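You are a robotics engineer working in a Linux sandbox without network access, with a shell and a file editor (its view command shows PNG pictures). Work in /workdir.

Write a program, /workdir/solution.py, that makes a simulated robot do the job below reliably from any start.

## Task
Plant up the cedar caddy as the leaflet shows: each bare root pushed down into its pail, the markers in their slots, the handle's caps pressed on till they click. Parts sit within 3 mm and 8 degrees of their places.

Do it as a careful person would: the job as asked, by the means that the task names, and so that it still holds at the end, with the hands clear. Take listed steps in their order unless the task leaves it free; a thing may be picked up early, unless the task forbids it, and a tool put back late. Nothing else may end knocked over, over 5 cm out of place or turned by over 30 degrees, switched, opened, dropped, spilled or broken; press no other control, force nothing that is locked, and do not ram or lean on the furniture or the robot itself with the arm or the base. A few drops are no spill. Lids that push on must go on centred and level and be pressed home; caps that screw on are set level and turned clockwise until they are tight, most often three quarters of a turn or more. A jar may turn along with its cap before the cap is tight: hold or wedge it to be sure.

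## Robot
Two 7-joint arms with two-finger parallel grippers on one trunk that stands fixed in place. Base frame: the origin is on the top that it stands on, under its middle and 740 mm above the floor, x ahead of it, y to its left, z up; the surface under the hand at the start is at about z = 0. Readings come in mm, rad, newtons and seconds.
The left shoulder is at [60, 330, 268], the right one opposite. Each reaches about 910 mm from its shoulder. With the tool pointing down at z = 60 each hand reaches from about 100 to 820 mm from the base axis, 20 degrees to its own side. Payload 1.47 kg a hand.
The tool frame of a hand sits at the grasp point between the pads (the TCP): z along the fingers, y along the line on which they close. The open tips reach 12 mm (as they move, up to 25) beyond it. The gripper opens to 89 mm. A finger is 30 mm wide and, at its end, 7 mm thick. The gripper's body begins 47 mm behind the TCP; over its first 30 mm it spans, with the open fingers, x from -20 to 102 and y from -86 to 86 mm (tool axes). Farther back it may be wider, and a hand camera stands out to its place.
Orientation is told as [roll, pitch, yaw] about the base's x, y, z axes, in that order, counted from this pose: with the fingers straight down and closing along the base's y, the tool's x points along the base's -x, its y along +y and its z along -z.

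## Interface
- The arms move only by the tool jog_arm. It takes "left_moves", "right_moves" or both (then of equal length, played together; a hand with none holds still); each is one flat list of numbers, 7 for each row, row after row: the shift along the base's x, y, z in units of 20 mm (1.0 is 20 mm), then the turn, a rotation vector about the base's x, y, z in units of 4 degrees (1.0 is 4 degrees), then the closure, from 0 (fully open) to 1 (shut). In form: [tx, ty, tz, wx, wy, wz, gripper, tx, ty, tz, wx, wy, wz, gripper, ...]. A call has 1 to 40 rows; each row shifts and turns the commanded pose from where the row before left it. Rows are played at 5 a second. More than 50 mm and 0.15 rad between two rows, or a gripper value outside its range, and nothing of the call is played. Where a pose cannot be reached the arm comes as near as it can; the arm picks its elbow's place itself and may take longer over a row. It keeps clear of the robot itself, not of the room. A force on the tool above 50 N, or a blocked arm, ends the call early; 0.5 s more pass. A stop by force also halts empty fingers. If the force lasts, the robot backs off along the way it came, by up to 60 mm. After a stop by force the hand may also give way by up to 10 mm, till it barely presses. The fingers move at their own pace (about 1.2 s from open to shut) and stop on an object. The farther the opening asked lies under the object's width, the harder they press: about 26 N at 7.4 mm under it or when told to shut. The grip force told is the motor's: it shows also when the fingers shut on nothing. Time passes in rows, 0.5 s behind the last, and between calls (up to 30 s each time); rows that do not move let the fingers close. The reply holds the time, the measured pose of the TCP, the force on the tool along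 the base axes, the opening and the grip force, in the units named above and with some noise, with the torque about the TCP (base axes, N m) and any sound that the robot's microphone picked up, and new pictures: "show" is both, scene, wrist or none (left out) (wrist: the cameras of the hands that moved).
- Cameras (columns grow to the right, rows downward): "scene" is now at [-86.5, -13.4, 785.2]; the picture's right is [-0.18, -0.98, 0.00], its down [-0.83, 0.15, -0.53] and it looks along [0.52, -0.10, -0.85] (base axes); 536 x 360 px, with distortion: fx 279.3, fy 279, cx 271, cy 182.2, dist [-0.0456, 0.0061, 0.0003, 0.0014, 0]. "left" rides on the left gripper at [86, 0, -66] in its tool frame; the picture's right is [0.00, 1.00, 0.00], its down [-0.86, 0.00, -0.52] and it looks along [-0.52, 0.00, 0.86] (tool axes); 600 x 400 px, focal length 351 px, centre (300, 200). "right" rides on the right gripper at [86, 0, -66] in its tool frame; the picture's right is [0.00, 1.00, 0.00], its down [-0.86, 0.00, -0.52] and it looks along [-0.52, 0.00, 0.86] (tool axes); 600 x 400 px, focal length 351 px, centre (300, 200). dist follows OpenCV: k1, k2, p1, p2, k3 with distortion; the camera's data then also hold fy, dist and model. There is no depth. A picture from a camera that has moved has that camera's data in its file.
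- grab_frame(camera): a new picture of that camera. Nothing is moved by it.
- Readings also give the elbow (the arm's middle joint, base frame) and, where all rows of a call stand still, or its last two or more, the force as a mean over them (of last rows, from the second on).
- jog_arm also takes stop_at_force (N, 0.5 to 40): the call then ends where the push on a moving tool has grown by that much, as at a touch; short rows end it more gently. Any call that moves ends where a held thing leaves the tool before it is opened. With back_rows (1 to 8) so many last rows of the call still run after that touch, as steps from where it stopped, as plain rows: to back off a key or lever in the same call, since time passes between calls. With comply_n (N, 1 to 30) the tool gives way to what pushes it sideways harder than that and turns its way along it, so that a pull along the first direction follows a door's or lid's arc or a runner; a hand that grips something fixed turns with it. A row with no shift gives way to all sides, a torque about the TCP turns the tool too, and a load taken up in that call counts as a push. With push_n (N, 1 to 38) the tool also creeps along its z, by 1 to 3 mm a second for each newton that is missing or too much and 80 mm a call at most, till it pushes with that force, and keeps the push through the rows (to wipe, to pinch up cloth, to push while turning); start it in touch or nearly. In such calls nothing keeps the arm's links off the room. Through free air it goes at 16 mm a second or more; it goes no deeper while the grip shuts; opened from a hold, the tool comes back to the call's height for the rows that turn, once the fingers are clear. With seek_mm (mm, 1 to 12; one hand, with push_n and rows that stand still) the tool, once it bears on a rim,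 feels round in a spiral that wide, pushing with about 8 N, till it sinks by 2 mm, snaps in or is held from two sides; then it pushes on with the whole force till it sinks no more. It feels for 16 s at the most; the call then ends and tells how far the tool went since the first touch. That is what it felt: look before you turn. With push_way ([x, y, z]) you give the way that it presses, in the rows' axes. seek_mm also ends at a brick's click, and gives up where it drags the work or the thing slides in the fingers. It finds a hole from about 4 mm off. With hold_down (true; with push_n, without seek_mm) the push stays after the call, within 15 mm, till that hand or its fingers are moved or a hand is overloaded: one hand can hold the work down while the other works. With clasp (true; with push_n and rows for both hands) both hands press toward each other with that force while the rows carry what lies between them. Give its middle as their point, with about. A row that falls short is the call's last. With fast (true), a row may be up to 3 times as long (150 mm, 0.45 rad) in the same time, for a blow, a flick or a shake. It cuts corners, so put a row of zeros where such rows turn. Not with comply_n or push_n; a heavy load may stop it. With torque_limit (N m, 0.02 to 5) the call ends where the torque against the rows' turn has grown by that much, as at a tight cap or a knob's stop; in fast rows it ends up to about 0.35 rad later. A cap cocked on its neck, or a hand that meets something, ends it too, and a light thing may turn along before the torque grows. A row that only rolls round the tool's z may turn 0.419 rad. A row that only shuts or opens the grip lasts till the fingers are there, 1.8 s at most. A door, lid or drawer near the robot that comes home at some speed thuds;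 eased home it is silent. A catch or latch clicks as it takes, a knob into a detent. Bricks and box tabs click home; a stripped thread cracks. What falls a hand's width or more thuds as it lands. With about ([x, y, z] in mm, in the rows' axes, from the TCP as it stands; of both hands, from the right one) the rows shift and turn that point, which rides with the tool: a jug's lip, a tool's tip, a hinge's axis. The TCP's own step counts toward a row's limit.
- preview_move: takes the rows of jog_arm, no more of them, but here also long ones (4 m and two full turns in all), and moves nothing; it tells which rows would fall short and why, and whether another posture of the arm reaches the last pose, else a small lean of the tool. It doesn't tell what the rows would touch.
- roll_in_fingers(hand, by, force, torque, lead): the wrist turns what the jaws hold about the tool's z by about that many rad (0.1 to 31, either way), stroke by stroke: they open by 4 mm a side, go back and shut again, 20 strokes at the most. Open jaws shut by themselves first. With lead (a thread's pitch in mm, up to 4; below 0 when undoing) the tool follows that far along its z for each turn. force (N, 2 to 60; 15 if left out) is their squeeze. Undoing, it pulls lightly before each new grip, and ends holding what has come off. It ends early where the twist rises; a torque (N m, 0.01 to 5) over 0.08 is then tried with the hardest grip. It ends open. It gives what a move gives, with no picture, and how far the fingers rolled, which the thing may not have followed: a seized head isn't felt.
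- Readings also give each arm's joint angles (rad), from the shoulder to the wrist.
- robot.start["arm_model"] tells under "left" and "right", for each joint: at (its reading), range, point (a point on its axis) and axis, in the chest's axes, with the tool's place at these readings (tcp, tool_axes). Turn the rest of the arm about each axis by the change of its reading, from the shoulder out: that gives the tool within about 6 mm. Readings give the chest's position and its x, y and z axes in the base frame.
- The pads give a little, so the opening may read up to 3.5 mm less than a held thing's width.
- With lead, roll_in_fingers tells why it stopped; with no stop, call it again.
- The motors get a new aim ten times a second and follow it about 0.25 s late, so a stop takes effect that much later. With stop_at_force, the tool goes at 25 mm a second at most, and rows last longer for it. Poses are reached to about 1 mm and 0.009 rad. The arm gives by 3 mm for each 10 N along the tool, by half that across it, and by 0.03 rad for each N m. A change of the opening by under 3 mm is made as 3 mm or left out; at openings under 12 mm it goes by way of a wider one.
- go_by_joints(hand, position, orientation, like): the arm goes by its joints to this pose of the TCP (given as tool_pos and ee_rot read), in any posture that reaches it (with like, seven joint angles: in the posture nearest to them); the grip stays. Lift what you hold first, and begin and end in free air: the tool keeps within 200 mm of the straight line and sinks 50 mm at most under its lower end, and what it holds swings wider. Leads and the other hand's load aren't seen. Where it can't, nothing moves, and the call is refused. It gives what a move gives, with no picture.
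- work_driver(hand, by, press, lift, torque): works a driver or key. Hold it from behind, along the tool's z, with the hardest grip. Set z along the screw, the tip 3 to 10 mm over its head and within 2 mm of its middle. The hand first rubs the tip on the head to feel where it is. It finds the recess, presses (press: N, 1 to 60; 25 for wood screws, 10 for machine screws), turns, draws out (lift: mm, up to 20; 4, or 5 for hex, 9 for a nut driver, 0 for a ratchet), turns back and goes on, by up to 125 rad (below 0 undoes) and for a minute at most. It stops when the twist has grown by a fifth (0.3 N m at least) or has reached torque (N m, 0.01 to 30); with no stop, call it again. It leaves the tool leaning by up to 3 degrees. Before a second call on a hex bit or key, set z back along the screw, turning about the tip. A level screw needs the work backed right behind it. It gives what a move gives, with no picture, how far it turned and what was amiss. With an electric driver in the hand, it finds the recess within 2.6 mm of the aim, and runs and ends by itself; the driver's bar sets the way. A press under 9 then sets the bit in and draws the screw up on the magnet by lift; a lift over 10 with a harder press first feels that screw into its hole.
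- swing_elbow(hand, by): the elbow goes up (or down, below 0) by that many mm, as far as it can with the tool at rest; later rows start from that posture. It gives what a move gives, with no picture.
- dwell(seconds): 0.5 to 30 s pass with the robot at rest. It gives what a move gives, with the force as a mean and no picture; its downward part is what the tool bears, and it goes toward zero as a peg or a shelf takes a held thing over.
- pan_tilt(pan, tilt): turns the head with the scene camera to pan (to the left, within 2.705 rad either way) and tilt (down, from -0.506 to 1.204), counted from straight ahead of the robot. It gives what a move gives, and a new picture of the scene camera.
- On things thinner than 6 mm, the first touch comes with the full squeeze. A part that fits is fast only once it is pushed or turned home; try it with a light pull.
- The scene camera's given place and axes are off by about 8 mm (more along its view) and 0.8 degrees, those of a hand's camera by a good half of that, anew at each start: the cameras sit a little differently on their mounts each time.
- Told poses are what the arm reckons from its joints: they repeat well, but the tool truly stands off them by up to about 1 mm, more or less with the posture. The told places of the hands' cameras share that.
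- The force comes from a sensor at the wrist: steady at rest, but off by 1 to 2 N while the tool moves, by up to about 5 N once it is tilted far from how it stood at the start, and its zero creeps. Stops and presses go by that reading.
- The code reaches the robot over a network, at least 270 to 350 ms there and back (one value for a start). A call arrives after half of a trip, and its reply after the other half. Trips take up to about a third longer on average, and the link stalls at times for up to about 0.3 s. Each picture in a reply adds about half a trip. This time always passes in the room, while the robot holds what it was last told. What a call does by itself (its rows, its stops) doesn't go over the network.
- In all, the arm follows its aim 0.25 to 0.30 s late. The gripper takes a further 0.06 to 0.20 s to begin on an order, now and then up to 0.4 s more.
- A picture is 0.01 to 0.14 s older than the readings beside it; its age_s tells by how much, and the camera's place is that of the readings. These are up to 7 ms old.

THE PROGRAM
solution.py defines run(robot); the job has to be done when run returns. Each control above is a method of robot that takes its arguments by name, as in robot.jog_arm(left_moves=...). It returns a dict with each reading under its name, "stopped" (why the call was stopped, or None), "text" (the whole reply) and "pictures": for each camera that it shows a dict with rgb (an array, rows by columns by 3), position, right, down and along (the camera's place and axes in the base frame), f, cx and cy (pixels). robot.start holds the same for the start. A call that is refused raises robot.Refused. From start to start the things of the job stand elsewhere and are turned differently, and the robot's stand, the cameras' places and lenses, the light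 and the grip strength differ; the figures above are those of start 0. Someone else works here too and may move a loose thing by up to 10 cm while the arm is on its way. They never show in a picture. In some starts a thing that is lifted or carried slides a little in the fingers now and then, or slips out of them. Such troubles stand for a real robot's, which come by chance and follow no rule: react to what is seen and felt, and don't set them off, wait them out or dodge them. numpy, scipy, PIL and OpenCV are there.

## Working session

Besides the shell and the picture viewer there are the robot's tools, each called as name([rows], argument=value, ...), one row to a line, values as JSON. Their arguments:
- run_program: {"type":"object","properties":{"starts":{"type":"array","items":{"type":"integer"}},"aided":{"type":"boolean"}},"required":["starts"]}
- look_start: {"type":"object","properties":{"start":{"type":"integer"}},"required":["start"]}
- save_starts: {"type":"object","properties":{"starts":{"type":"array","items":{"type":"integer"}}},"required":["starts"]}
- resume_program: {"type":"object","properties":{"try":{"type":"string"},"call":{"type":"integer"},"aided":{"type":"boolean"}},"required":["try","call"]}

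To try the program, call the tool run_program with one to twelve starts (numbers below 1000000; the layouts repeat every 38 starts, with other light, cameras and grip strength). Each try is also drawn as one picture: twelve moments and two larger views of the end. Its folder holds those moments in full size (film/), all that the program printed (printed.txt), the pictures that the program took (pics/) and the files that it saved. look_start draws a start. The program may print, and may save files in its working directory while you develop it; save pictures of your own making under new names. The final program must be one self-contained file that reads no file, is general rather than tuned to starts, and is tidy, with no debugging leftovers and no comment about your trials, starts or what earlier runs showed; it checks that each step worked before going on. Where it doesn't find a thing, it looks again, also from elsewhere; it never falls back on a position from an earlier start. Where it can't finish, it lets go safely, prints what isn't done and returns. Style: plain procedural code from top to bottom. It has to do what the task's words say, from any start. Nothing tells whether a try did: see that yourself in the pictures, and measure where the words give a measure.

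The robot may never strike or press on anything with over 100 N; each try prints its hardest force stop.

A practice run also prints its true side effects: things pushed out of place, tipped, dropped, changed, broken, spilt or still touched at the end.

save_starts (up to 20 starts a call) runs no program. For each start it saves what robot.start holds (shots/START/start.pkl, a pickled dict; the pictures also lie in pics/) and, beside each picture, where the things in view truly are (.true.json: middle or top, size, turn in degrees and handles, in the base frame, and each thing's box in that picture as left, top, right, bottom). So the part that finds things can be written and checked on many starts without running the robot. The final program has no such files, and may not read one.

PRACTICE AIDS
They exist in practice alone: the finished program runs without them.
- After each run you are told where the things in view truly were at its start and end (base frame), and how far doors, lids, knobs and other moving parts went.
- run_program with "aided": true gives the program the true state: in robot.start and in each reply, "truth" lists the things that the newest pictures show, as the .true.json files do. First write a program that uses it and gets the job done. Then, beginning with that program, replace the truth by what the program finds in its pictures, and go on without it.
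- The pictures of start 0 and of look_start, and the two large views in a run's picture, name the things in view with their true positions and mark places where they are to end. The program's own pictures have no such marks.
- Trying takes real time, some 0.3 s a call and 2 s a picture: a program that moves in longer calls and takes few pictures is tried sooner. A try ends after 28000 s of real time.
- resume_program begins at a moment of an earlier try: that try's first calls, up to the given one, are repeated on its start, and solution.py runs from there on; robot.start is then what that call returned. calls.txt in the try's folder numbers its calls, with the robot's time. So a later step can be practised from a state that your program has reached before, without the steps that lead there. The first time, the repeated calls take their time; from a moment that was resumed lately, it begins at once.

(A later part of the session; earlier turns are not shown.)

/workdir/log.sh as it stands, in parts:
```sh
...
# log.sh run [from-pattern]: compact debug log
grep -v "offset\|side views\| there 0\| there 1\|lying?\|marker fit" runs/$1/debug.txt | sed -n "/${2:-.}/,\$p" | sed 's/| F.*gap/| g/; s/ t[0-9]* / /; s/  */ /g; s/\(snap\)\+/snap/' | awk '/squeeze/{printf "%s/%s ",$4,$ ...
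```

```bash
cd /workdir; for s in 13 5 4 14 35 18; do echo == $s; grep -v "offset\|side views" runs/047_start$s/debug.txt | sed -n '/checkpoint drop_marker/,$p' | sed 's/| F.*gap/| g/; s/ t[0-9]* / /; s/  */ /g' | cut -c1-150 | grep -v " there 0\| touch\|slot \[\|marker fit\|sought\|slotted" | head -14; done
```

```text
== 13
#173 checkpoint drop_marker
#183 l fallen marker [459.6 82.2 60. ] [-0.01 -0.01 1. ] [1. 0.01 0.01] (0.31 0.51 0.36 0.30 0.33) 0.71 | g 20.1 0.1 
#184 l marker green [459.6 82.2 60. ] [-0.01 -0.01 1. ] 0.71 2 (31.43 14.61 0 3 20) | g 20.1 0.1 
#200 l held [ 0.4 -0. 18.9] [ 0. 0.01 -1. ] was [ 0. 0. 19.4] [ 0. 0. -1.] (0.60 0.60 0.60 0.51 0.60) 0.60 | g 2.7 25.2 
#223 l marker in 0.66 [ 1.2 -1.1 0.7] | g 2.7 24.9 
#239 l fallen marker [444.5 -58.4 17.1] [-0.82 -0.05 -0.56] [-0.56 0. 0.83] (0.59 0.59 0.59 0.59 0.58) 0.72 | g 13.9 0.0 
#240 l marker yellow [444.5 -58.4 17.1] [-0.82 -0.05 -0.56] 0.72 2 (5.36 17.55 105 12 26) | g 13.9 0.0 
#255 r handed [330.2 -0.4 331. ] [ 0. -0.73 0.68] [0.03 0.68 0.73] 0.76 | g 23.6 0.0 
#271 r held [ 0.3 0.2 19. ] [-0.01 0.01 -1. ] was [ 0. 0. 19.4] [ 0. 0. -1.] (0.60 0.60 0.60 0.52 0.55) 0.60 | g 2.7 24.8 
#290 r marker in 0.88 [1. 0. 0.9] | g 2.7 24.4 
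#296 checkpoint two_markers
== 5
#173 checkpoint drop_marker
#183 l fallen marker [395.2 181.7 11.2] [-1. 0.01 0.03] [ 0.03 -0. 1. ] (0.79 0.79 0.79 0.79 0.79) 0.87 | g 20.1 0.0 
#193 l fallen marker [395. 181.8 10.5] [-1. 0.01 0.01] [ 0.01 -0.01 1. ] (0.75 0.75 0.75 0.75 0.75) 0.88 | g 20.1 0.0 
#194 l marker green [395. 181.8 10.5] [-1. 0.01 0.01] 0.88 12 (4.21 9.55 90 12 26) | g 20.1 0.0 
#209 r handed [330.4 0.8 328.7] [-0. -0.71 0.71] [-0.01 0.71 0.71] 0.76 | g 24.1 0.0 
#225 r held [ 0.2 -0.1 19.3] [ 0.01 -0.01 -1. ] was [ 0. 0. 19.4] [ 0. 0. -1.] (0.66 0.66 0.66 0.64 0.57) 0.66 | g 2.7 25.2 
#237 r marker in -0.32 [-1.9 0.9 -0.3] | g 2.7 24.8 stopped in row 4 (right hand): it sank and bears a
#254 l not there marker [474.6 45.8 60.6] | g 29.9 0.1 
#277 SHORT row 4 (row 4: joint 1 at its end (1 is at the shoulder); short by 31.0 mm and 0.017 rad)
#277 l travel failed [568.6 -68.3 235. ] [575.4 -38.4 236.9] 218.06 606.74 | g 29.9 0.1 
#278 SHORT row 2 (row 2: joint 1 at its end (1 is at the shoulder); short by 30.0 mm and 0.017 rad)
#278 l travel failed [568.6 -68.3 235. ] [575.2 -39.1 236.8] 218.06 606.74 | g 29.9 0.2 
#279 SHORT row 1 (row 1: joint 1 at its end (1 is at the shoulder); short by 23.0 mm and 0.0 rad)
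#279 l travel failed [568.6 -68.3 235. ] [575.2 -39. 240.2] 218.06 606.74 | g 29.9 0.0 
== 4
#178 checkpoint drop_marker
#188 l fallen marker [469.2 77.1 79.3] [0.01 0.01 1. ] [-1. -0.02 0.01] (0.34 0.36 0.37 0.34 0.36) 0.79 | g 20.0 0.1 
#189 l marker green [469.2 77.1 79.3] [0.01 0.01 1. ] 0.79 2 (26.12 14.61 0 3 20) | g 20.0 0.1 
#205 l held [ 1.2 0.2 19.7] [-0. 0. -1.] was [ 0. 0. 19.4] [ 0. 0. -1.] (0.63 0.63 0.63 0.60 0.63) 0.63 | g 2.8 24.7 
#225 l marker in 0.17 [-0.37 -0.67 0.17] | g 2.8 24.8 
#228 SHORT row 11 (row 11: joint 1 at its end (1 is at the shoulder); short by 7.0 mm and 0.105 rad)
#228 l travel failed [ 379. -157.7 221. ] [ 356.8 -126. 212.1] 236.81 553.28 | g 14.0 0.0 
#229 SHORT row 2 (row 2: joint 1 at its end (1 is at the shoulder); short by 6.0 mm and 0.105 rad)
#229 l travel failed [ 379. -157.7 221. ] [ 357.8 -126.6 213.5] 236.81 553.28 | g 14.0 0.1 
#230 SHORT row 1 (row 1: joint 1 at its end (1 is at the shoulder); short by 17.0 mm and 0.0 rad)
#230 l travel failed [ 379. -157.7 221. ] [ 359. -126.1 234. ] 236.81 553.28 | g 14.0 0.0 
#236 SHORT row 4 (row 4: joint 1 at its end (1 is at the shoulder); short by 12.0 mm and 0.017 rad)
#236 l travel failed [549.5 -54.7 244.6] [546.9 -43.1 243. ] 218.17 613.01 | g 14.0 0.0 
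#237 SHORT row 2 (row 2: joint 1 at its end (1 is at the shoulder); short by 12.0 mm and 0.017 rad)
== 14
#175 checkpoint drop_marker
#185 l fallen marker [463.4 77.7 71.2] [-0.9 -0.03 -0.43] [-0.43 0.01 0.9 ] (0.41 0.33 0.42 0.41 0.36) 0.51 | g 20.0 0.1 
#185 l not there marker [474.4 85.6 60.3] | g 20.0 0.1 
#196 l marker yellow [477.4 -51.5 78.4] [0.08 0.01 1. ] 0.75 2 (31.30 14.75 0 3 20) | g 20.0 0.0 
#212 l held [-0.5 0.1 23.4] [-0.01 0. -1. ] was [ 0. 0. 19.4] [ 0. 0. -1.] (0.60 0.60 0.60 0.61 0.41) 0.60 | g 2.8 25.4 
#232 l marker in 0.53 [ 0.73 -0.86 0.53] | g 2.8 24.6 
#265 l fallen marker [ 496.2 -353.8 37.4] [-0.21 -0.88 -0.43] [-0.41 -0.32 0.85] (0.30 0.30 0.28 0.30 0.27) 0.38 | g 14.0 0.1 
#265 r not there marker [ 499.6 -346.6 14. ] | g 68.0 0.0 
#292 l not there marker [352.1 -26.3 14. ] | g 14.0 0.0 
#345 l fallen marker [ 503.9 -350.2 42.1] [0.54 0.21 0.81] [-0.76 -0.29 0.58] (0.28 0.25 0.27 0.27 0.30) 0.46 | g 14.0 0.2 
#345 r not there marker [ 497.1 -346.7 14. ] | g 68.0 0.0 
#397 l fallen marker [ 502.7 -350.4 39.5] [0.52 0.21 0.83] [-0.77 -0.3 0.56] (0.30 0.28 0.30 0.26 0.28) 0.46 | g 14.0 0.1 
#397 r not there marker [ 497.2 -346.9 14. ] | g 68.0 0.0 
#449 l fallen marker [ 502.5 -350.7 39.7] [0.54 0.23 0.81] [-0.76 -0.28 0.59] (0.30 0.28 0.27 0.28 0.28) 0.46 | g 14.0 0.0 
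== 35
#191 checkpoint drop_marker
#201 l fallen marker [473.5 194.7 70. ] [-0.87 0. -0.49] [-0.49 -0.01 0.87] (0.36 0.30 0.35 0.36 0.33) 0.52 | g 20.0 0.1 
#201 l not there marker [474.6 185.2 59.9] | g 20.0 0.1 
#211 l not there marker [474.5 45.4 60.1] | g 20.0 0.1 
#234 SHORT row 4 (row 4: joint 1 at its end (1 is at the shoulder); short by 15.0 mm and 0.0 rad)
#234 l travel failed [567.8 -57.8 235. ] [571.6 -44. 235.7] 217.37 600.12 | g 20.0 0.1 
#235 SHORT row 2 (row 2: joint 1 at its end (1 is at the shoulder); short by 14.0 mm and 0.0 rad)
#235 l travel failed [567.8 -57.8 235. ] [571.6 -43.8 235.9] 217.37 600.12 | g 20.0 0.1 
#236 SHORT row 1 (row 1: joint 1 at its end (1 is at the shoulder); short by 22.0 mm and 0.0 rad)
#236 l travel failed [567.8 -57.8 235. ] [572.9 -42.9 241.2] 217.37 600.12 | g 20.0 0.2 
#241 l not there marker [525.6 43.7 14. ] | g 20.0 0.1 
#252 l fallen marker [ 299.5 -491. 39.4] [ 0.38 -0.46 0.8 ] [-0.58 0.56 0.59] (0.26 0.28 0.26 0.26 0.27) 0.45 | g 20.0 0.2 
#252 r not there marker [ 284.9 -491.2 14. ] | g 88.8 0.0 
#304 l fallen marker [ 299.7 -491.3 39.7] [ 0.37 -0.42 0.83] [-0.59 0.59 0.56] (0.29 0.28 0.25 0.29 0.25) 0.47 | g 20.0 0.1 
== 18
#190 checkpoint drop_marker
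#200 l fallen marker [507.7 78.3 16.8] [ 0.85 0.01 -0.53] [0.53 0. 0.85] (0.70 0.70 0.70 0.70 0.70) 0.87 | g 20.0 0.0 
#201 l marker green [507.7 78.3 16.8] [ 0.85 0.01 -0.53] 0.87 24 (11.14 10.50 90 12 26) | g 20.0 0.0 
#217 r handed [329.7 -1.1 330.4] [ 0. -0.72 0.7 ] [-0.01 0.7 0.72] 0.77 | g 24.0 0.1 
#233 r held [ 0.9 0.1 20.4] [-0.01 -0. -1. ] was [ 0. 0. 19.4] [ 0. 0. -1.] (0.73 0.73 0.73 0.61 0.73) 0.73 | g 2.8 18.0 
#246 r marker in 0.41 [0.62 0.59 0.41] | g 2.8 18.0 stopped in row 4 (right hand): it sank and bears a
#263 l not there marker [474.5 -55.1 60.4] | g 30.0 0.0 
#284 SHORT row 4 (row 4: joint 1 at its end (1 is at the shoulder); short by 29.0 mm and 0.035 rad)
#284 l travel failed [581.1 -55.9 243. ] [576.5 -27.3 240.5] 216.52 632.55 | g 30.0 0.0 
#285 SHORT row 2 (row 2: joint 1 at its end (1 is at the shoulder); short by 29.0 mm and 0.035 rad)
#285 l travel failed [581.1 -55.9 243. ] [576.7 -26.9 240.6] 216.52 632.55 | g 30.0 0.1 
#286 SHORT row 1 (row 1: joint 1 at its end (1 is at the shoulder); short by 20.0 mm and 0.0 rad)
#286 l travel failed [581.1 -55.9 243. ] [577.1 -26.1 245.6] 216.52 632.55 | g 30.0 0.1 
#288 SHORT row 2 (row 2: joint 1 at its end (1 is at the shoulder); short by 39.0 mm and 0.017 rad)
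```

```bash
cd /workdir && wc -l src/*.py && cat src/a_head.py src/b_move.py
```

```text
    30 src/a_head.py
   217 src/b_move.py
   204 src/c_see.py
   173 src/d_find.py
   248 src/e_fit.py
   143 src/f_plan.py
   221 src/g_look.py
   206 src/g_with.py
    78 src/h_pails.py
   153 src/i_rosettes.py
   120 src/j_markers.py
   188 src/k_bar.py
    91 src/l_caps.py
    22 src/m_run.py
    52 src/x_dev.py
  2146 total
import cv2
import numpy as np
from scipy import ndimage
from scipy.optimize import least_squares
from scipy.spatial.transform import Rotation

HANDS = ("left", "right")
SHOULDER = {"left": np.array([60.0, 330.0]), "right": np.array([60.0, -330.0])}
MAST = np.array([-14.0, 0.0])
SHOULDER_Z, LONGEST = 268.0, 635.0
UP = np.array([0.0, 0.0, 1.0])
FINGERS_DOWN = np.diag([-1.0, 1.0, -1.0])
CAMERA_AT = np.array([86.0, 0.0, -66.0])
CAMERA_ALONG = np.array([-0.5172, 0.0, 0.8559])
HAND_CORNERS = np.array([(0, 0, 70), (108, 0, -60), (-57, 0, -81)] + [(x, y, z) for x in (-22, 22) for y, z in ((-55, 25), (55, 25), (-86, -45), (86, -45))])
OPEN = 89.0
SAFE_Z = 250.0

# The caddy's frame: x away from the robot, y to the left, origin on the table under its middle.
PLACES_Y = (102.0, 34.0, -34.0, -102.0)
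PAIL_X, SLOT_X, DECK_Z, MAT_Z, SOIL_Z = 10.0, -40.0, 42.0, 8.0, 58.5
RACK_PLACES = [(110.0, y, 60.0) for y in (135.0, 205.0, 275.0, 345.0)]
PEG_TOPS = [(10.0, 150.0, 159.0), (10.0, -150.0, 159.0)]
STAND_HOLES = [(x, y, 36.0) for x in (-35.0, 55.0) for y in (-225.0, -310.0)]

# What the leaflet shows in these four places, from left to right.
PAILS = MARKERS = ("green", "yellow", "white", "blue")
ROSETTES = ("pale", "blue", "red", "pink")

state = {}


# ---------------------------------------------------------------- moving the arms

def unit(v):
    return np.asarray(v, float) / max(np.linalg.norm(v), 1e-9)


def rotation(vector):
    return Rotation.from_rotvec(vector).as_matrix()


def rotvec(R):
    return Rotation.from_matrix(R).as_rotvec()


def swing(a, b):
    """The shortest rotation that takes the direction a to the direction b."""
    about = np.cross(a, b)
    if np.linalg.norm(about) < 1e-7 and np.dot(a, b) < 0:
        return rotation(np.pi * unit(np.cross(a, (0.6, 0.8, 0.1))))
    return rotation(unit(about) * np.arctan2(np.linalg.norm(about), np.dot(a, b)))


def angle(a, b):
    return np.degrees(np.arctan2(np.linalg.norm(np.cross(a, b)), np.dot(a, b)))


def facing(yaw, pitch=0.0, roll=0.0):
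    """Tool axes for angles in degrees; a positive pitch lifts the camera's side of the hand."""
    return Rotation.from_euler("xyz", [roll, pitch, yaw], degrees=True).as_matrix() @ FINGERS_DOWN


def tip_reach(gap):
    """How far the fingertips stand beyond the TCP at this opening."""
    return np.sqrt(55.0 ** 2 - (35.465 - (OPEN - gap) / 2) ** 2) - 30.04


def reading(hand, name):
    return np.array(state["reply"][hand + "_" + name], float)


def pose(hand):
    return reading(hand, "tool_pos"), facing(*np.degrees(reading(hand, "ee_rot"))[::-1])


def rows_for(hand, poses, step=48.0):
    p0, R0 = state["aim"][hand]
    rows = []
    for p, R in poses:
        turn = rotvec(R @ R0.T)
        n = int(np.ceil(max(np.linalg.norm(p - p0) / step, np.linalg.norm(turn) / 0.145, 0.01)))
        rows += [[*((p - p0) / n / 20), *(np.degrees(turn) / n / 4), state["closure"][hand]]] * n
        p0, R0 = p, R
    return rows


def play(hand, poses, step=48.0, still=0, **options):
    """Moves through the poses; False if the call was stopped or fell short on the way."""
    rows = rows_for(hand, poses, step) + [[0.0] * 6 + [state["closure"][hand]]] * still
    for i in range(0, len(rows), 40):
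        moves = {hand + "_moves": [float(v) for row in rows[i:i + 40] for v in row]}
        state["reply"] = reply = state["robot"].jog_arm(**moves, **options)
        state["heard"] += str(reply.get("heard", ""))
        ended = reply["stopped"] or hand + " hand out of reach" in reply["text"]
        if ended or "push_n" in options:
            state["aim"][hand] = pose(hand)
        if ended:
            return False
    if poses and "push_n" not in options:
        state["aim"][hand] = poses[-1]
    return True


def shift(hand, by, **options):
    p, R = state["aim"][hand]
    return play(hand, [(p + by, R)], **options)


def set_gap(hand, gap, still=2):
    state["closure"][hand] = float(np.clip(1 - gap / OPEN, 0, 1))
    play(hand, [], still=still)


def polar(hand, p, R):
    """A pose as bearing, radius and height from the shoulder, wrist turn and lean."""
    out = p[:2] - SHOULDER[hand]
    bearing = np.arctan2(out[1], out[0])
    lean = swing(-UP, R[:, 2])
    upright = lean.T @ R
    wrist = (np.arctan2(-upright[1, 0], -upright[0, 0]) - bearing) % (2 * np.pi)
    return np.array([bearing, np.linalg.norm(out), p[2], wrist, *(rotation(-bearing * UP) @ rotvec(lean))[:2]])


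def unpolar(hand, q):
    p = np.array([*(SHOULDER[hand] + q[1] * np.array([np.cos(q[0]), np.sin(q[0])])), q[2]])
    return p, rotation(q[0] * UP) @ rotation([q[4], q[5], 0]) @ facing(np.degrees(q[3]))


def under_leaflet(p, R):
    """How far a hand at this pose has to rise to pass well over the leaflet."""
    if state["caddy"] is None:
        return 0.0
    x, y, z = caddy_local(p + HAND_CORNERS @ R.T).T
    return np.max((np.minimum(1.39 * (x - 150), 300) - z).clip(0) * (np.abs(y) < 270))


def stretch(hand, p, R):
    """How far the wrist is from the shoulder when the hand is at this pose."""
    x, y, z = (p - (*SHOULDER[hand], SHOULDER_Z)) @ R - 269 * UP
    return np.hypot(np.hypot(x, y) - 76, z)


def within_reach(hand, p, R):
    """The place, drawn toward the shoulder as far as the arm needs."""
    inward = unit((*(SHOULDER[hand] - p[:2]), 0))
    return next((p + far * inward for far in range(0, 400, 3) if stretch(hand, p + far * inward, R) < LONGEST), p)


def route(hand, p, R, height=SAFE_Z):
    """Up to a safe height, round the shoulder without winding the wrist past its stop, and down."""
    p0, R0 = state["aim"][hand]
    a, b = polar(hand, p0, R0), polar(hand, p, R)
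    a[2], b[2] = max(a[2], height), max(b[2], height)
    d = b - a
    length = np.linalg.norm([d[0] * max(a[1], b[1]), d[1], d[2]])
    n = int(np.ceil(max(length / 46, np.linalg.norm([d[0] + d[3], d[4], d[5]]) / 0.135, 1)))
    way = [(q + UP * under_leaflet(q, Q), Q) for q, Q in (unpolar(hand, a + d * i / n) for i in range(n + 1))]
    way = [(p0 + (190 - p0[2]) * UP, R0)] * int(p0[2] < 160) + way + [(p + (190 - p[2]) * UP, R)] * int(p[2] < 160)
    return [(within_reach(hand, q, Q), Q) for q, Q in way] + [(p, R)]


def travel(hand, p, R, height=SAFE_Z, still=1):
    """True if the hand got there. Where the arm falls short it tries a higher way; after a touch it does not go on."""
    for higher in (0, 0, 90):
        state["aim"][hand] = pose(hand)
        play(hand, route(hand, p, R, height + higher), still=still)
        q, Q = pose(hand)
        if np.linalg.norm(q - p) < 4 and np.linalg.norm(rotvec(Q @ R.T)) < 0.04:
            return True
        DEBUG(hand, "travel failed", p, q, np.degrees(polar(hand, p, R)[3]), stretch(hand, p, R))
        if state["reply"]["stopped"] and "held thing" not in state["reply"]["stopped"]:
            break
    state["aim"][hand] = pose(hand)
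    return False


def reachable(hand, poses):
    """Asks the robot whether it could go to the first of these poses and on through the others."""
    way = route(hand, *poses[0])
    way = way[:-2:max(1, len(way) // 12)] + way[-2:] + poses[1:]
    p0, R0 = state["aim"][hand]
    rows = []
    for p, R in way:
        rows += [*((p - p0) / 20), *(np.degrees(rotvec(R @ R0.T)) / 4), state["closure"][hand]]
        p0, R0 = p, R
    try:
        reply = state["robot"].preview_move(**{hand + "_moves": [float(v) for v in rows]})
    except state["robot"].Refused:
        return False
    return hand + " hand would fall short" not in reply


def park(hand):
    """Takes a hand out to its own side, where the other cannot meet it."""
    side = 1 if hand == "left" else -1
    p, R = np.array([230.0, 600.0 * side, 330.0]), facing(180 + 58 * side)
    if np.linalg.norm(pose(hand)[0] - p) > 10 and not travel(hand, p, R):
        shift(hand, max(380 - pose(hand)[0][2], 0) * UP, step=20)
        state["reply"] = state["robot"].go_by_joints(hand=hand, position=p.tolist(), orientation=[0.0, 0.0, float(np.radians(-122 * side))])
        state["aim"][hand] = pose(hand)


def other(hand):
    return HANDS[1 - HANDS.index(hand)]


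def force(hand):
    return reading(hand, "ft_force")


def lower(hand, p, R, limit):
    """A slow straight move that ends at a touch; True if nothing was touched."""
    return play(hand, [(p, R)], step=8, still=1, stop_at_force=limit)


def push_down(hand, lowest, most, step):
    """Goes down in small steps and gives way sideways, till this height, this force or a snap; gives the force."""
    play(hand, [], still=3)
    zero, heard = force(hand), len(state["heard"])
    for _ in range(45):
        load, left = force(hand) - zero, pose(hand)[0][2] - lowest
        if left < 0.4 or load[2] > most or "snap" in state["heard"][heard:]:
            break
        if not shift(hand, (0.15 * load[0], 0.15 * load[1], -min(step, left + 0.3)), still=3):
            break
    return force(hand)[2] - zero[2]


def settle(hand, p, R, point=np.zeros(3), tolerance=0.35):
    """Comes down to a pose from above, again and again, till the tool's point is there despite the joints' play."""
    goal, aim = p + R @ point, p.copy()
    for _ in range(6):
        play(hand, [(aim + UP * up, R) for up in (20, 12, 6, 2, 0)], still=1)
        q, Q = pose(hand)
        error = goal - (q + Q @ point)
        if np.linalg.norm(error[:2]) < tolerance and abs(error[2]) < 1.2:
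            break
        aim = aim + error
    return error


def begin(robot):
    state.update(robot=robot, reply=robot.start, heard="", caddy=None, failed=[], things=[], placed=[], not_there=[], grey={}, picks={})
    state["fix"] = {hand: np.zeros(7) for hand in HANDS}
    state["aim"] = {hand: pose(hand) for hand in HANDS}
    state["closure"] = {hand: float(np.clip(1 - reading(hand, "finger_gap") / 88.7, 0, 1)) for hand in HANDS}
```

```bash
cd /workdir && cat src/c_see.py src/d_find.py
```

```text
# ---------------------------------------------------------------- pictures

def prepare(hand, taken, gap):
    """A picture with its camera's data, and a mask of what the fingers leave free."""
    axes = Rotation.from_matrix(np.array([taken["right"], taken["down"], taken["along"]]).T).as_matrix()
    rgb = taken["rgb"].astype(np.float32)
    free = np.ones(rgb.shape[:2], np.uint8)
    middle = np.array([taken["cx"], taken["cy"]]) - 0.5
    in_tool = np.array([[0, 1, 0], [-CAMERA_ALONG[2], 0, CAMERA_ALONG[0]], CAMERA_ALONG])
    for side in (-1, 1):
        corners = np.array([[x, side * (gap / 2 + y), z] for x in (-18, 18)
                            for y, z in ((-3, tip_reach(gap) + 3), (12, tip_reach(gap) + 3), (-3, -35), (30, -35))])
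        seen = (corners - CAMERA_AT) @ in_tool.T
        cv2.fillConvexPoly(free, cv2.convexHull((seen[:, :2] / seen[:, 2:] * taken["f"] + middle).astype(np.int32)), 0)
    return {"hand": hand, "rgb": rgb, "free": free, "at": np.array(taken["position"], float), "axes": axes,
            "f": taken["f"], "middle": middle}


def take_picture(hand):
    pic = prepare(hand, state["robot"].grab_frame(camera=hand)["pictures"][hand], reading(hand, "finger_gap"))
    p, R = pose(other(hand))
    return dict(pic, other=p - 60 * R[:, 2])


def view_from(hand, place, yaw, pitch):
    """A picture with the hand's camera at this place, or as near to it as the arm gets."""
    R = facing(yaw, pitch)
    travel(hand, within_reach(hand, np.asarray(place, float) - R @ CAMERA_AT, R), R, height=200, still=2)
    return take_picture(hand)


def camera(pic, fix=None):
    """Place, axes and focal length of the picture's camera, with its mounting error taken out."""
    fix = state["fix"][pic["hand"]] if fix is None else fix
    return pic["at"] + pic["axes"] @ fix[:3], pic["axes"] @ rotation(np.radians(fix[3:6])), pic["f"] * (1 + fix[6] / 100)


def project(pic, points, fix=None):
    at, axes, f = camera(pic, fix)
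    seen = (np.asarray(points, float) - at) @ axes
    return seen[..., :2] / np.maximum(seen[..., 2:], 1.0) * f + pic["middle"]


def rays(pic, pixels):
    at, axes, f = camera(pic)
    flat = (np.asarray(pixels, float) - pic["middle"]) / f
    way = np.concatenate([flat, np.ones(flat.shape[:-1] + (1,))], -1) @ axes.T
    return at, way / np.linalg.norm(way, axis=-1, keepdims=True)


def at_height(pic, pixels, z):
    at, way = rays(pic, pixels)
    return at + way * (z - at[2]) / np.minimum(way[..., 2:], -0.01)


def sample(image, pixels, border=cv2.BORDER_REPLICATE):
    flat = np.asarray(pixels, np.float32).reshape(-1, pixels.shape[-2], 2)
    values = cv2.remap(image, flat, None, cv2.INTER_LINEAR, borderMode=border)
    return values.reshape(pixels.shape[:-1] + image.shape[2:])


def visible(pic, points):
    return sample(pic["free"], project(pic, np.atleast_2d(points)), cv2.BORDER_CONSTANT) > 0


def plane_grid(centre, half, step, axes=np.eye(3)):
    """Points of a square patch round the centre; rows run along the first axis, columns along the second."""
    ticks = np.arange(-round(half / step), round(half / step) + 1) * step
    return centre + ticks[:, None, None] * axes[:, 0] + ticks[None, :, None] * axes[:, 1]


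def triangulate(pics, pixels):
    """The point nearest to the rays through these pixels, and by how far they miss it."""
    lines = [rays(pic, pixel) for pic, pixel in zip(pics, pixels)]
    across = [np.eye(3) - np.outer(way, way) for _, way in lines]
    point = np.linalg.lstsq(sum(across), sum(a @ at for a, (at, _) in zip(across, lines)), rcond=None)[0]
    return point, max(np.linalg.norm(a @ (point - at)) for a, (at, _) in zip(across, lines))


def outflow(patch, step, blur=0.4, softness=0.08):
    """Summed over a shape, this tells how much of its outline is an edge that is darker inside."""
    smooth = ndimage.gaussian_filter(patch, blur / step)
    slope = np.array(np.gradient(smooth, step)) / (ndimage.gaussian_filter(patch, 5 * blur / step) + 8)
    slope /= np.hypot(np.hypot(*slope), softness)
    return ((np.gradient(slope[0], step, axis=0) + np.gradient(slope[1], step, axis=1)) * step ** 2).astype(np.float32)


def stencil(shape, step):
    """A disc (radius,) or an oblong (half length, half width), weighted by the length of its outline."""
    x, y, _ = np.abs(plane_grid(np.zeros(3), max(shape) + step, step)).transpose(2, 0, 1)
    if len(shape) == 1:
        inside, outline = shape[0] - np.hypot(x, y), 2 * np.pi * shape[0]
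    else:
        inside, outline = np.minimum(shape[0] - x, shape[1] - y), 4 * sum(shape)
    return (np.clip(inside / step + 0.5, 0, 1) / outline).astype(np.float32)


def locate(pic, centre, shape, reach, axes=np.eye(3), darker=1):
    """Finds a flat shape near where it is expected; gives its place in its own plane and how clear it is."""
    step = 0.25 if max(shape) + reach < 20 else 0.5
    grid = plane_grid(centre, max(shape) + reach + 2, step, axes)
    patch = sample(pic["rgb"], project(pic, grid)) @ np.float32([0.5, 0.35, 0.15])
    flow = darker * outflow(patch, step, softness=0.2) * visible(pic, grid)
    score = cv2.filter2D(flow, -1, stencil(shape, step), borderType=cv2.BORDER_CONSTANT)
    score[np.linalg.norm(grid - centre, axis=2) > reach] = -1
    best = np.unravel_index(score.argmax(), score.shape)
    weight = np.maximum(score - 0.9 * score[best], 0) * (np.linalg.norm(grid - grid[best], axis=2) < 1.5) + 1e-12
    place = np.tensordot(weight, grid, 2) / weight.sum()
    around = plane_grid(place, max(shape) + 1, max(shape) + 1, axes)
    return place, float(score[best]) * visible(pic, around).all()


def find_mark(pics, near, shape, reach, axes=np.eye(3)):
    """The place of a dark flat shape from two or more pictures, or None."""
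    found = [(pic, *locate(pic, near, shape, reach, axes)) for pic in pics]
    found = [(pic, project(pic, place)) for pic, place, score in found if score > 0.55]
    if len(found) < 2:
        return None
    point, miss = triangulate(*zip(*found))
    return point if miss < 1.2 else None


# ---------------------------------------------------------------- the caddy

def caddy_axes(frame=None):
    return rotation((state["caddy"] if frame is None else frame)[2] * UP)


def on_caddy(points, frame=None):
    frame = state["caddy"] if frame is None else frame
    return np.asarray(points, float) @ caddy_axes(frame).T + [frame[0], frame[1], 0.0]


def caddy_local(points):
    return (np.asarray(points, float) - on_caddy(np.zeros(3))) @ caddy_axes()


def ground(points):
    """The height of the stand, the board or the bare table under these points."""
    local = caddy_local(points)
    on_stand = (np.abs(local[..., :2] - STAND[:2]) < STAND[2:4]).all(-1) & (local[..., 2] > 38)
    return np.where(on_stand, STAND[5], MAT_Z * (np.abs(local[..., :2]) < BOARD[2:4]).all(-1))


def search_caddy(pic):
    """The row of four round holes with its slots: gives x, y and turn of the caddy, or None."""
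    step, best = 1.5, (0.3, None)
    centre = at_height(pic, pic["middle"], DECK_Z)
    grid = plane_grid(centre, 420, step)
    flow = outflow(sample(pic["rgb"], project(pic, grid))[..., 0], step, 1.2, 0.04) * visible(pic, grid)
    holes = cv2.filter2D(flow, -1, stencil((24.5,), step))
    slots = ndimage.maximum_filter(cv2.filter2D(flow, -1, stencil((2.0, 6.0), step)), 3)
    for turn in np.radians(np.arange(-30, 30.1, 1.5)):
        total = 0
        for score, x in ((holes, PAIL_X), (slots, SLOT_X)):
            spots = np.round(on_caddy([[x, y, 0] for y in PLACES_Y], (0, 0, turn)) / step).astype(int)
            total = total + np.sort([np.roll(score, -spot[:2], (0, 1)) for spot in spots], 0)[:3].mean(0) / 2
        if total.max() > best[0]:
            best = total.max(), np.array([*grid[np.unravel_index(total.argmax(), total.shape)][:2], turn])
    return best[1]


def landmarks(pics, reach, holes=True):
    """The slots and open holes that the pictures show, as (picture, place on the caddy, pixel)."""
    marks = [((SLOT_X, y, DECK_Z), (2.0, 6.0)) for y in PLACES_Y] + [(hole, (5.0,)) for hole in STAND_HOLES]
    marks += [((PAIL_X, y, DECK_Z), (24.5,)) for y in PLACES_Y if holes]
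    found = []
    for pic in pics:
        for place, shape in marks:
            if visible(pic, on_caddy(place)).all():
                point, score = locate(pic, on_caddy(place), shape, reach, caddy_axes())
                if score > 0.6:
                    found.append((pic, np.array(place), project(pic, point), score))
    return found


def calibrate(hand, pics):
    """Fits the caddy's place and the camera's mounting error to views from several sides."""
    spread = np.array([5, 5, 9, 0.5, 0.5, 0.5, 0.5])
    for reach, least in ((24, 10), (9, 15), (4, 20), (3, 20)):
        found = landmarks(pics, reach)
        if len(found) < least:
            return False

        def misses(x):
            return np.concatenate([project(pic, on_caddy(place, x[:3]), x[3:]) - pixel for pic, place, pixel, _ in found]
                                  + [0.3 * x[3:] / spread])

        fit = least_squares(misses, np.r_[state["caddy"], state["fix"][hand]], loss="soft_l1", f_scale=0.4)
        state["caddy"], state["fix"][hand] = fit.x[:3], fit.x[3:]
    return np.median(np.abs(fit.fun)) < 0.7


def follow_caddy(pics):
    """The board may slide: sets its place anew from the slots and holes that these pictures show."""
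    found = landmarks(pics, 4)
    if len(found) >= 4:
        def misses(frame):
            return np.concatenate([project(pic, on_caddy(place, frame)) - pixel for pic, place, pixel, _ in found]
                                  + [(frame - state["caddy"]) * (0.1, 0.1, 100)])

        state["caddy"] = least_squares(misses, state["caddy"], loss="soft_l1", f_scale=0.4).x


# ---------------------------------------------------------------- finding the loose parts

# Hue (degrees, from and to) and least strength of a colour, measured against the grey of the board.
HUES = {"pale": (-122, -84, 0.24), "blue": (148, 195, 0.12), "red": (-24, 9, 0.42), "pink": (9, 55, 0.17),
        "cap": (-172, -122, 0.13), "soil": (-37, -10, 0.15), "collar": (-105, -62, 0.3),
        "green paint": (-140, -95, 0.17), "yellow paint": (-90, -66, 0.5), "blue paint": (105, 150, 0.22)}
MARKER_TINTS = {"green": (-0.13, -0.27), "yellow": (0.2, -0.75), "white": (0.05, 0.0), "blue": (-0.4, 0.32)}
PAIL_TINTS = {"green": (-0.12, -0.26), "yellow": (0.19, -0.68), "white": (0.05, 0.0), "blue": (-0.25, 0.28)}


def tint(rgb):
    return np.log((rgb[..., [0, 2]] + 4) / (rgb[..., [1]] + 4))


def learn_grey(hand, pics):
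    points = on_caddy([[x, y, MAT_Z] for x in (-85, -75, 75, 85, 140) for y in range(-140, 100, 8)])
    seen = [sample(pic["rgb"], project(pic, points))[visible(pic, points)] for pic in pics]
    state["grey"][hand] = np.median(tint(np.concatenate(seen)), 0)


def tints(pic):
    if "tint" not in pic:
        pic["tint"] = (tint(cv2.GaussianBlur(pic["rgb"], (0, 0), 0.8)) - state["grey"][pic["hand"]]).astype(np.float32)
    return pic["tint"]


def coloured(pic, name):
    a, b = tints(pic).transpose(2, 0, 1)
    if name == "white paint":
        light, grey = pic["rgb"].mean(2), (np.hypot(a, b) < 0.13) & (pic["free"] > 0)
        return (grey & (light > 1.4 * np.percentile(light[grey], 45) if grey.any() else False)).astype(np.float32)
    start, end, least = HUES[name]
    usable = (pic["free"] > 0) & (pic["rgb"][..., :2].min(2) < 240)
    return (((np.degrees(np.arctan2(b, a)) - start) % 360 < end - start) & (np.hypot(a, b) > least) & usable).astype(np.float32)


def in_work_area(point):
    """On the table near the board, but neither on the caddy nor a print on the leaflet."""
    x, y, _ = caddy_local(point)
    return point[0] > -10 and x < (176 if abs(y) < 215 else 300) and abs(y) < 600 and not (abs(x) < 58 and abs(y) < 162)


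def behind_others(pic, point):
    """Whether the line of sight to a point passes through a pail, a marker or the other hand."""
    known = state["things"] + state["placed"]
    others = [(thing["at"] - 16 * UP, 33) for thing in known if thing["kind"] == "pail"]
    others += [(thing["at"], 23) for thing in known if thing["kind"] in ("marker", "rosette") and thing["at"][2] > 56]
    way = unit(point - pic["at"])
    return any(np.linalg.norm(np.cross(middle - pic["at"], way)) < radius for middle, radius in others + [(pic["other"], 110)])


def blobs(pic, name, z):
    """Patches of one colour: place at that height, area in square mm, pixel, and whether it is seen whole."""
    mask = cv2.morphologyEx(coloured(pic, name), cv2.MORPH_OPEN, np.ones((3, 3)))
    labels, count = ndimage.label(ndimage.binary_fill_holes(cv2.morphologyEx(mask, cv2.MORPH_CLOSE, np.ones((3, 3)))))
    inner = cv2.erode(pic["free"], np.ones((5, 5)), borderValue=0)
    at, axes, f = camera(pic)
    found = []
    for label in np.flatnonzero(np.bincount(labels.ravel())[1:] > 30) + 1:
        rows, columns = np.nonzero(labels == label)
        pixel = np.array([columns.mean(), rows.mean()])
        point = at_height(pic, pixel, z)
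        depth = (point - at) @ axes[:, 2]
        area = len(rows) * (depth / f) ** 2 * depth / np.linalg.norm(point - at)
        found.append({"at": point, "area": area, "pixel": pixel, "whole": inner[rows, columns].all(), "mask": labels == label})
    return found


def ring(radius, axes=np.eye(3), count=48):
    angles = np.arange(count) * 2 * np.pi / count
    return radius * (np.cos(angles)[:, None] * axes[:, 0] + np.sin(angles)[:, None] * axes[:, 1])


def dark_spots(pic, z, radius, least):
    """Small round holes anywhere in the picture, as places at that height with their clearness."""
    grid = plane_grid(at_height(pic, pic["middle"], z), 400, 1.0)
    pixels = project(pic, grid)
    flow = outflow(sample(pic["rgb"], pixels).mean(2), 1.0, 0.8, 0.05) * visible(pic, grid)
    score = cv2.filter2D(flow, -1, stencil((radius,), 1.0))
    peaks = (score > least) & (score == ndimage.maximum_filter(score, 9))
    return [(point, value) for point, value in zip(grid[peaks], score[peaks]) if in_work_area(point)]


def painted(pic, kind, z, least, most):
    """Patches in the colours of the pails or markers that are still wanted."""
    return [(colour, blob["at"]) for colour in still_wanted(kind, PAILS) for blob in blobs(pic, colour + " paint", z)
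            if least < blob["area"] < most and in_work_area(blob["at"])
            and min(np.linalg.norm(blob["at"][:2] - shoulder) for shoulder in SHOULDER.values()) > 90]


def still_wanted(kind, colours):
    return [colour for colour in colours if not any(thing["kind"] == kind and thing["colour"] == colour for thing in state["placed"])]


def sight_pails(pic):
    """A standing pail shows a hole in a small round of soil, a lying one only its paint."""
    soil, found = coloured(pic, "soil"), [(at, 0.3) for _, at in painted(pic, "pail", 32.0, 1400, 3800)]
    for hole, clear in dark_spots(pic, 48.0, 4.5, 0.35):
        centre, inner, outer = [project(pic, hole + np.concatenate([ring(radius, count=16) for radius in radii]))
                                for radii in ((1.5,), (9, 13, 17), (27, 32, 38))]
        share, earth = sample(soil, inner).mean(), sample(pic["rgb"], inner).mean(0)
        apart = np.percentile(np.linalg.norm(np.log((sample(pic["rgb"], outer) + 4) / (earth + 4)), axis=1), 25)
        if share > 0.5 and sample(pic["rgb"], centre).mean() < 0.75 * earth.mean() and apart > 0.3:
            found.append((hole, clear * share))
    return [{"kind": "pail", "colour": None, "at": at, "weight": weight} for at, weight in found]


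def sight_rosettes(pic):
    return [{"kind": "rosette", "colour": colour, "at": blob["at"], "weight": min(blob["area"] / 600, 1.0)}
            for colour in ("pale", "blue", "red", "pink") for blob in blobs(pic, colour, 35.0)
            if 200 < blob["area"] < 1900 and in_work_area(blob["at"]) and not behind_others(pic, blob["at"])]


def sight_caps(pic):
    return [{"kind": "cap", "colour": "cap", "at": blob["at"], "weight": min(blob["area"] / 350, 1.0)}
            for blob in blobs(pic, "cap", 15.0)
            if 130 < blob["area"] < 750 and in_work_area(blob["at"]) and not behind_others(pic, blob["at"])]


def sight_markers(pic):
    """The places in the rack, and markers that lie about."""
    places = [at for at in on_caddy(RACK_PLACES) if visible(pic, at).all()]
    return [{"kind": "marker", "colour": colour, "at": at, "weight": 0.6}
            for colour, at in [(None, at) for at in places] + painted(pic, "marker", 14.0, 500, 1900)]


def gather(pics, sight):
    """Merges what several pictures show into one list, the surest first."""
    groups = []
    for pic in pics:
        for seen in sight(pic):
            slant = np.linalg.norm(unit(seen["at"] - pic["at"])[:2])
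            seen.update(weight=seen["weight"] * (1.2 - slant), pic=pic)
            near = [group for group in groups if group[0]["colour"] == seen["colour"]
                    and np.linalg.norm(group[0]["at"] - seen["at"]) < (20 if seen["kind"] == "cap" else 42)]
            if near:
                near[0].append(seen)
            else:
                groups.append([seen])
    merged = [dict(group[0], weight=sum(seen["weight"] for seen in group), pics=[seen["pic"] for seen in group], axis=UP,
                   at=np.average([seen["at"] for seen in group], 0, [seen["weight"] ** 2 for seen in group])) for group in groups]
    return sorted(merged, key=lambda thing: -thing["weight"])


def sight_bar(pics):
    """Two holes 300 mm apart with a pale batten between them."""
    holes = [(point, clear, pic) for pic in pics for point, clear in dark_spots(pic, 22.0, 4.5, 0.75)]
    best = (0.3, None)
    for i, (a, clear_a, pic_a) in enumerate(holes):
        for b, clear_b, pic_b in holes[:i]:
            if abs(np.linalg.norm(a - b) - 300) < 22:
                score = min(clear_a, clear_b, batten(pic_a, a, b), batten(pic_b, b, a)) + 0.2 * (clear_a + clear_b)
                if score > best[0] and min(batten(pic_a, a, b), batten(pic_b, b, a)) > 0.25:
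                    best = score, {"kind": "bar", "colour": "bar", "at": (a + b) / 2, "axis": UP, "ends": np.array([a, b]), "weight": score}
    return best[1]


def batten(pic, hole, toward):
    """How clearly a pale strip as wide as the bar runs from a hole toward a point."""
    way = unit(toward - hole)
    side = np.cross(UP, way)
    points = hole + np.arange(10, 130, 3.0)[:, None, None] * way + np.arange(-25, 25.1, 1.0)[:, None] * side
    seen = visible(pic, points).all(1)
    if seen.sum() < 8:
        return 0.0
    pixels = project(pic, points[seen])
    a, b = sample(tints(pic), pixels)[:, 21:30].mean(1).T
    wooden = np.mean((b < -0.01) & (a > -0.08) & (a < 0.3))
    light = np.log(sample(pic["rgb"], pixels).mean(2) + 4)
    steps = np.tanh((light[:, 3:] - light[:, :-3]) / 0.15).mean(0)
    return wooden * min(steps[2:18].max(), -steps[-18:-2].min()) * np.exp(-light[:, 21:30].std(1).mean() / 0.15)
```

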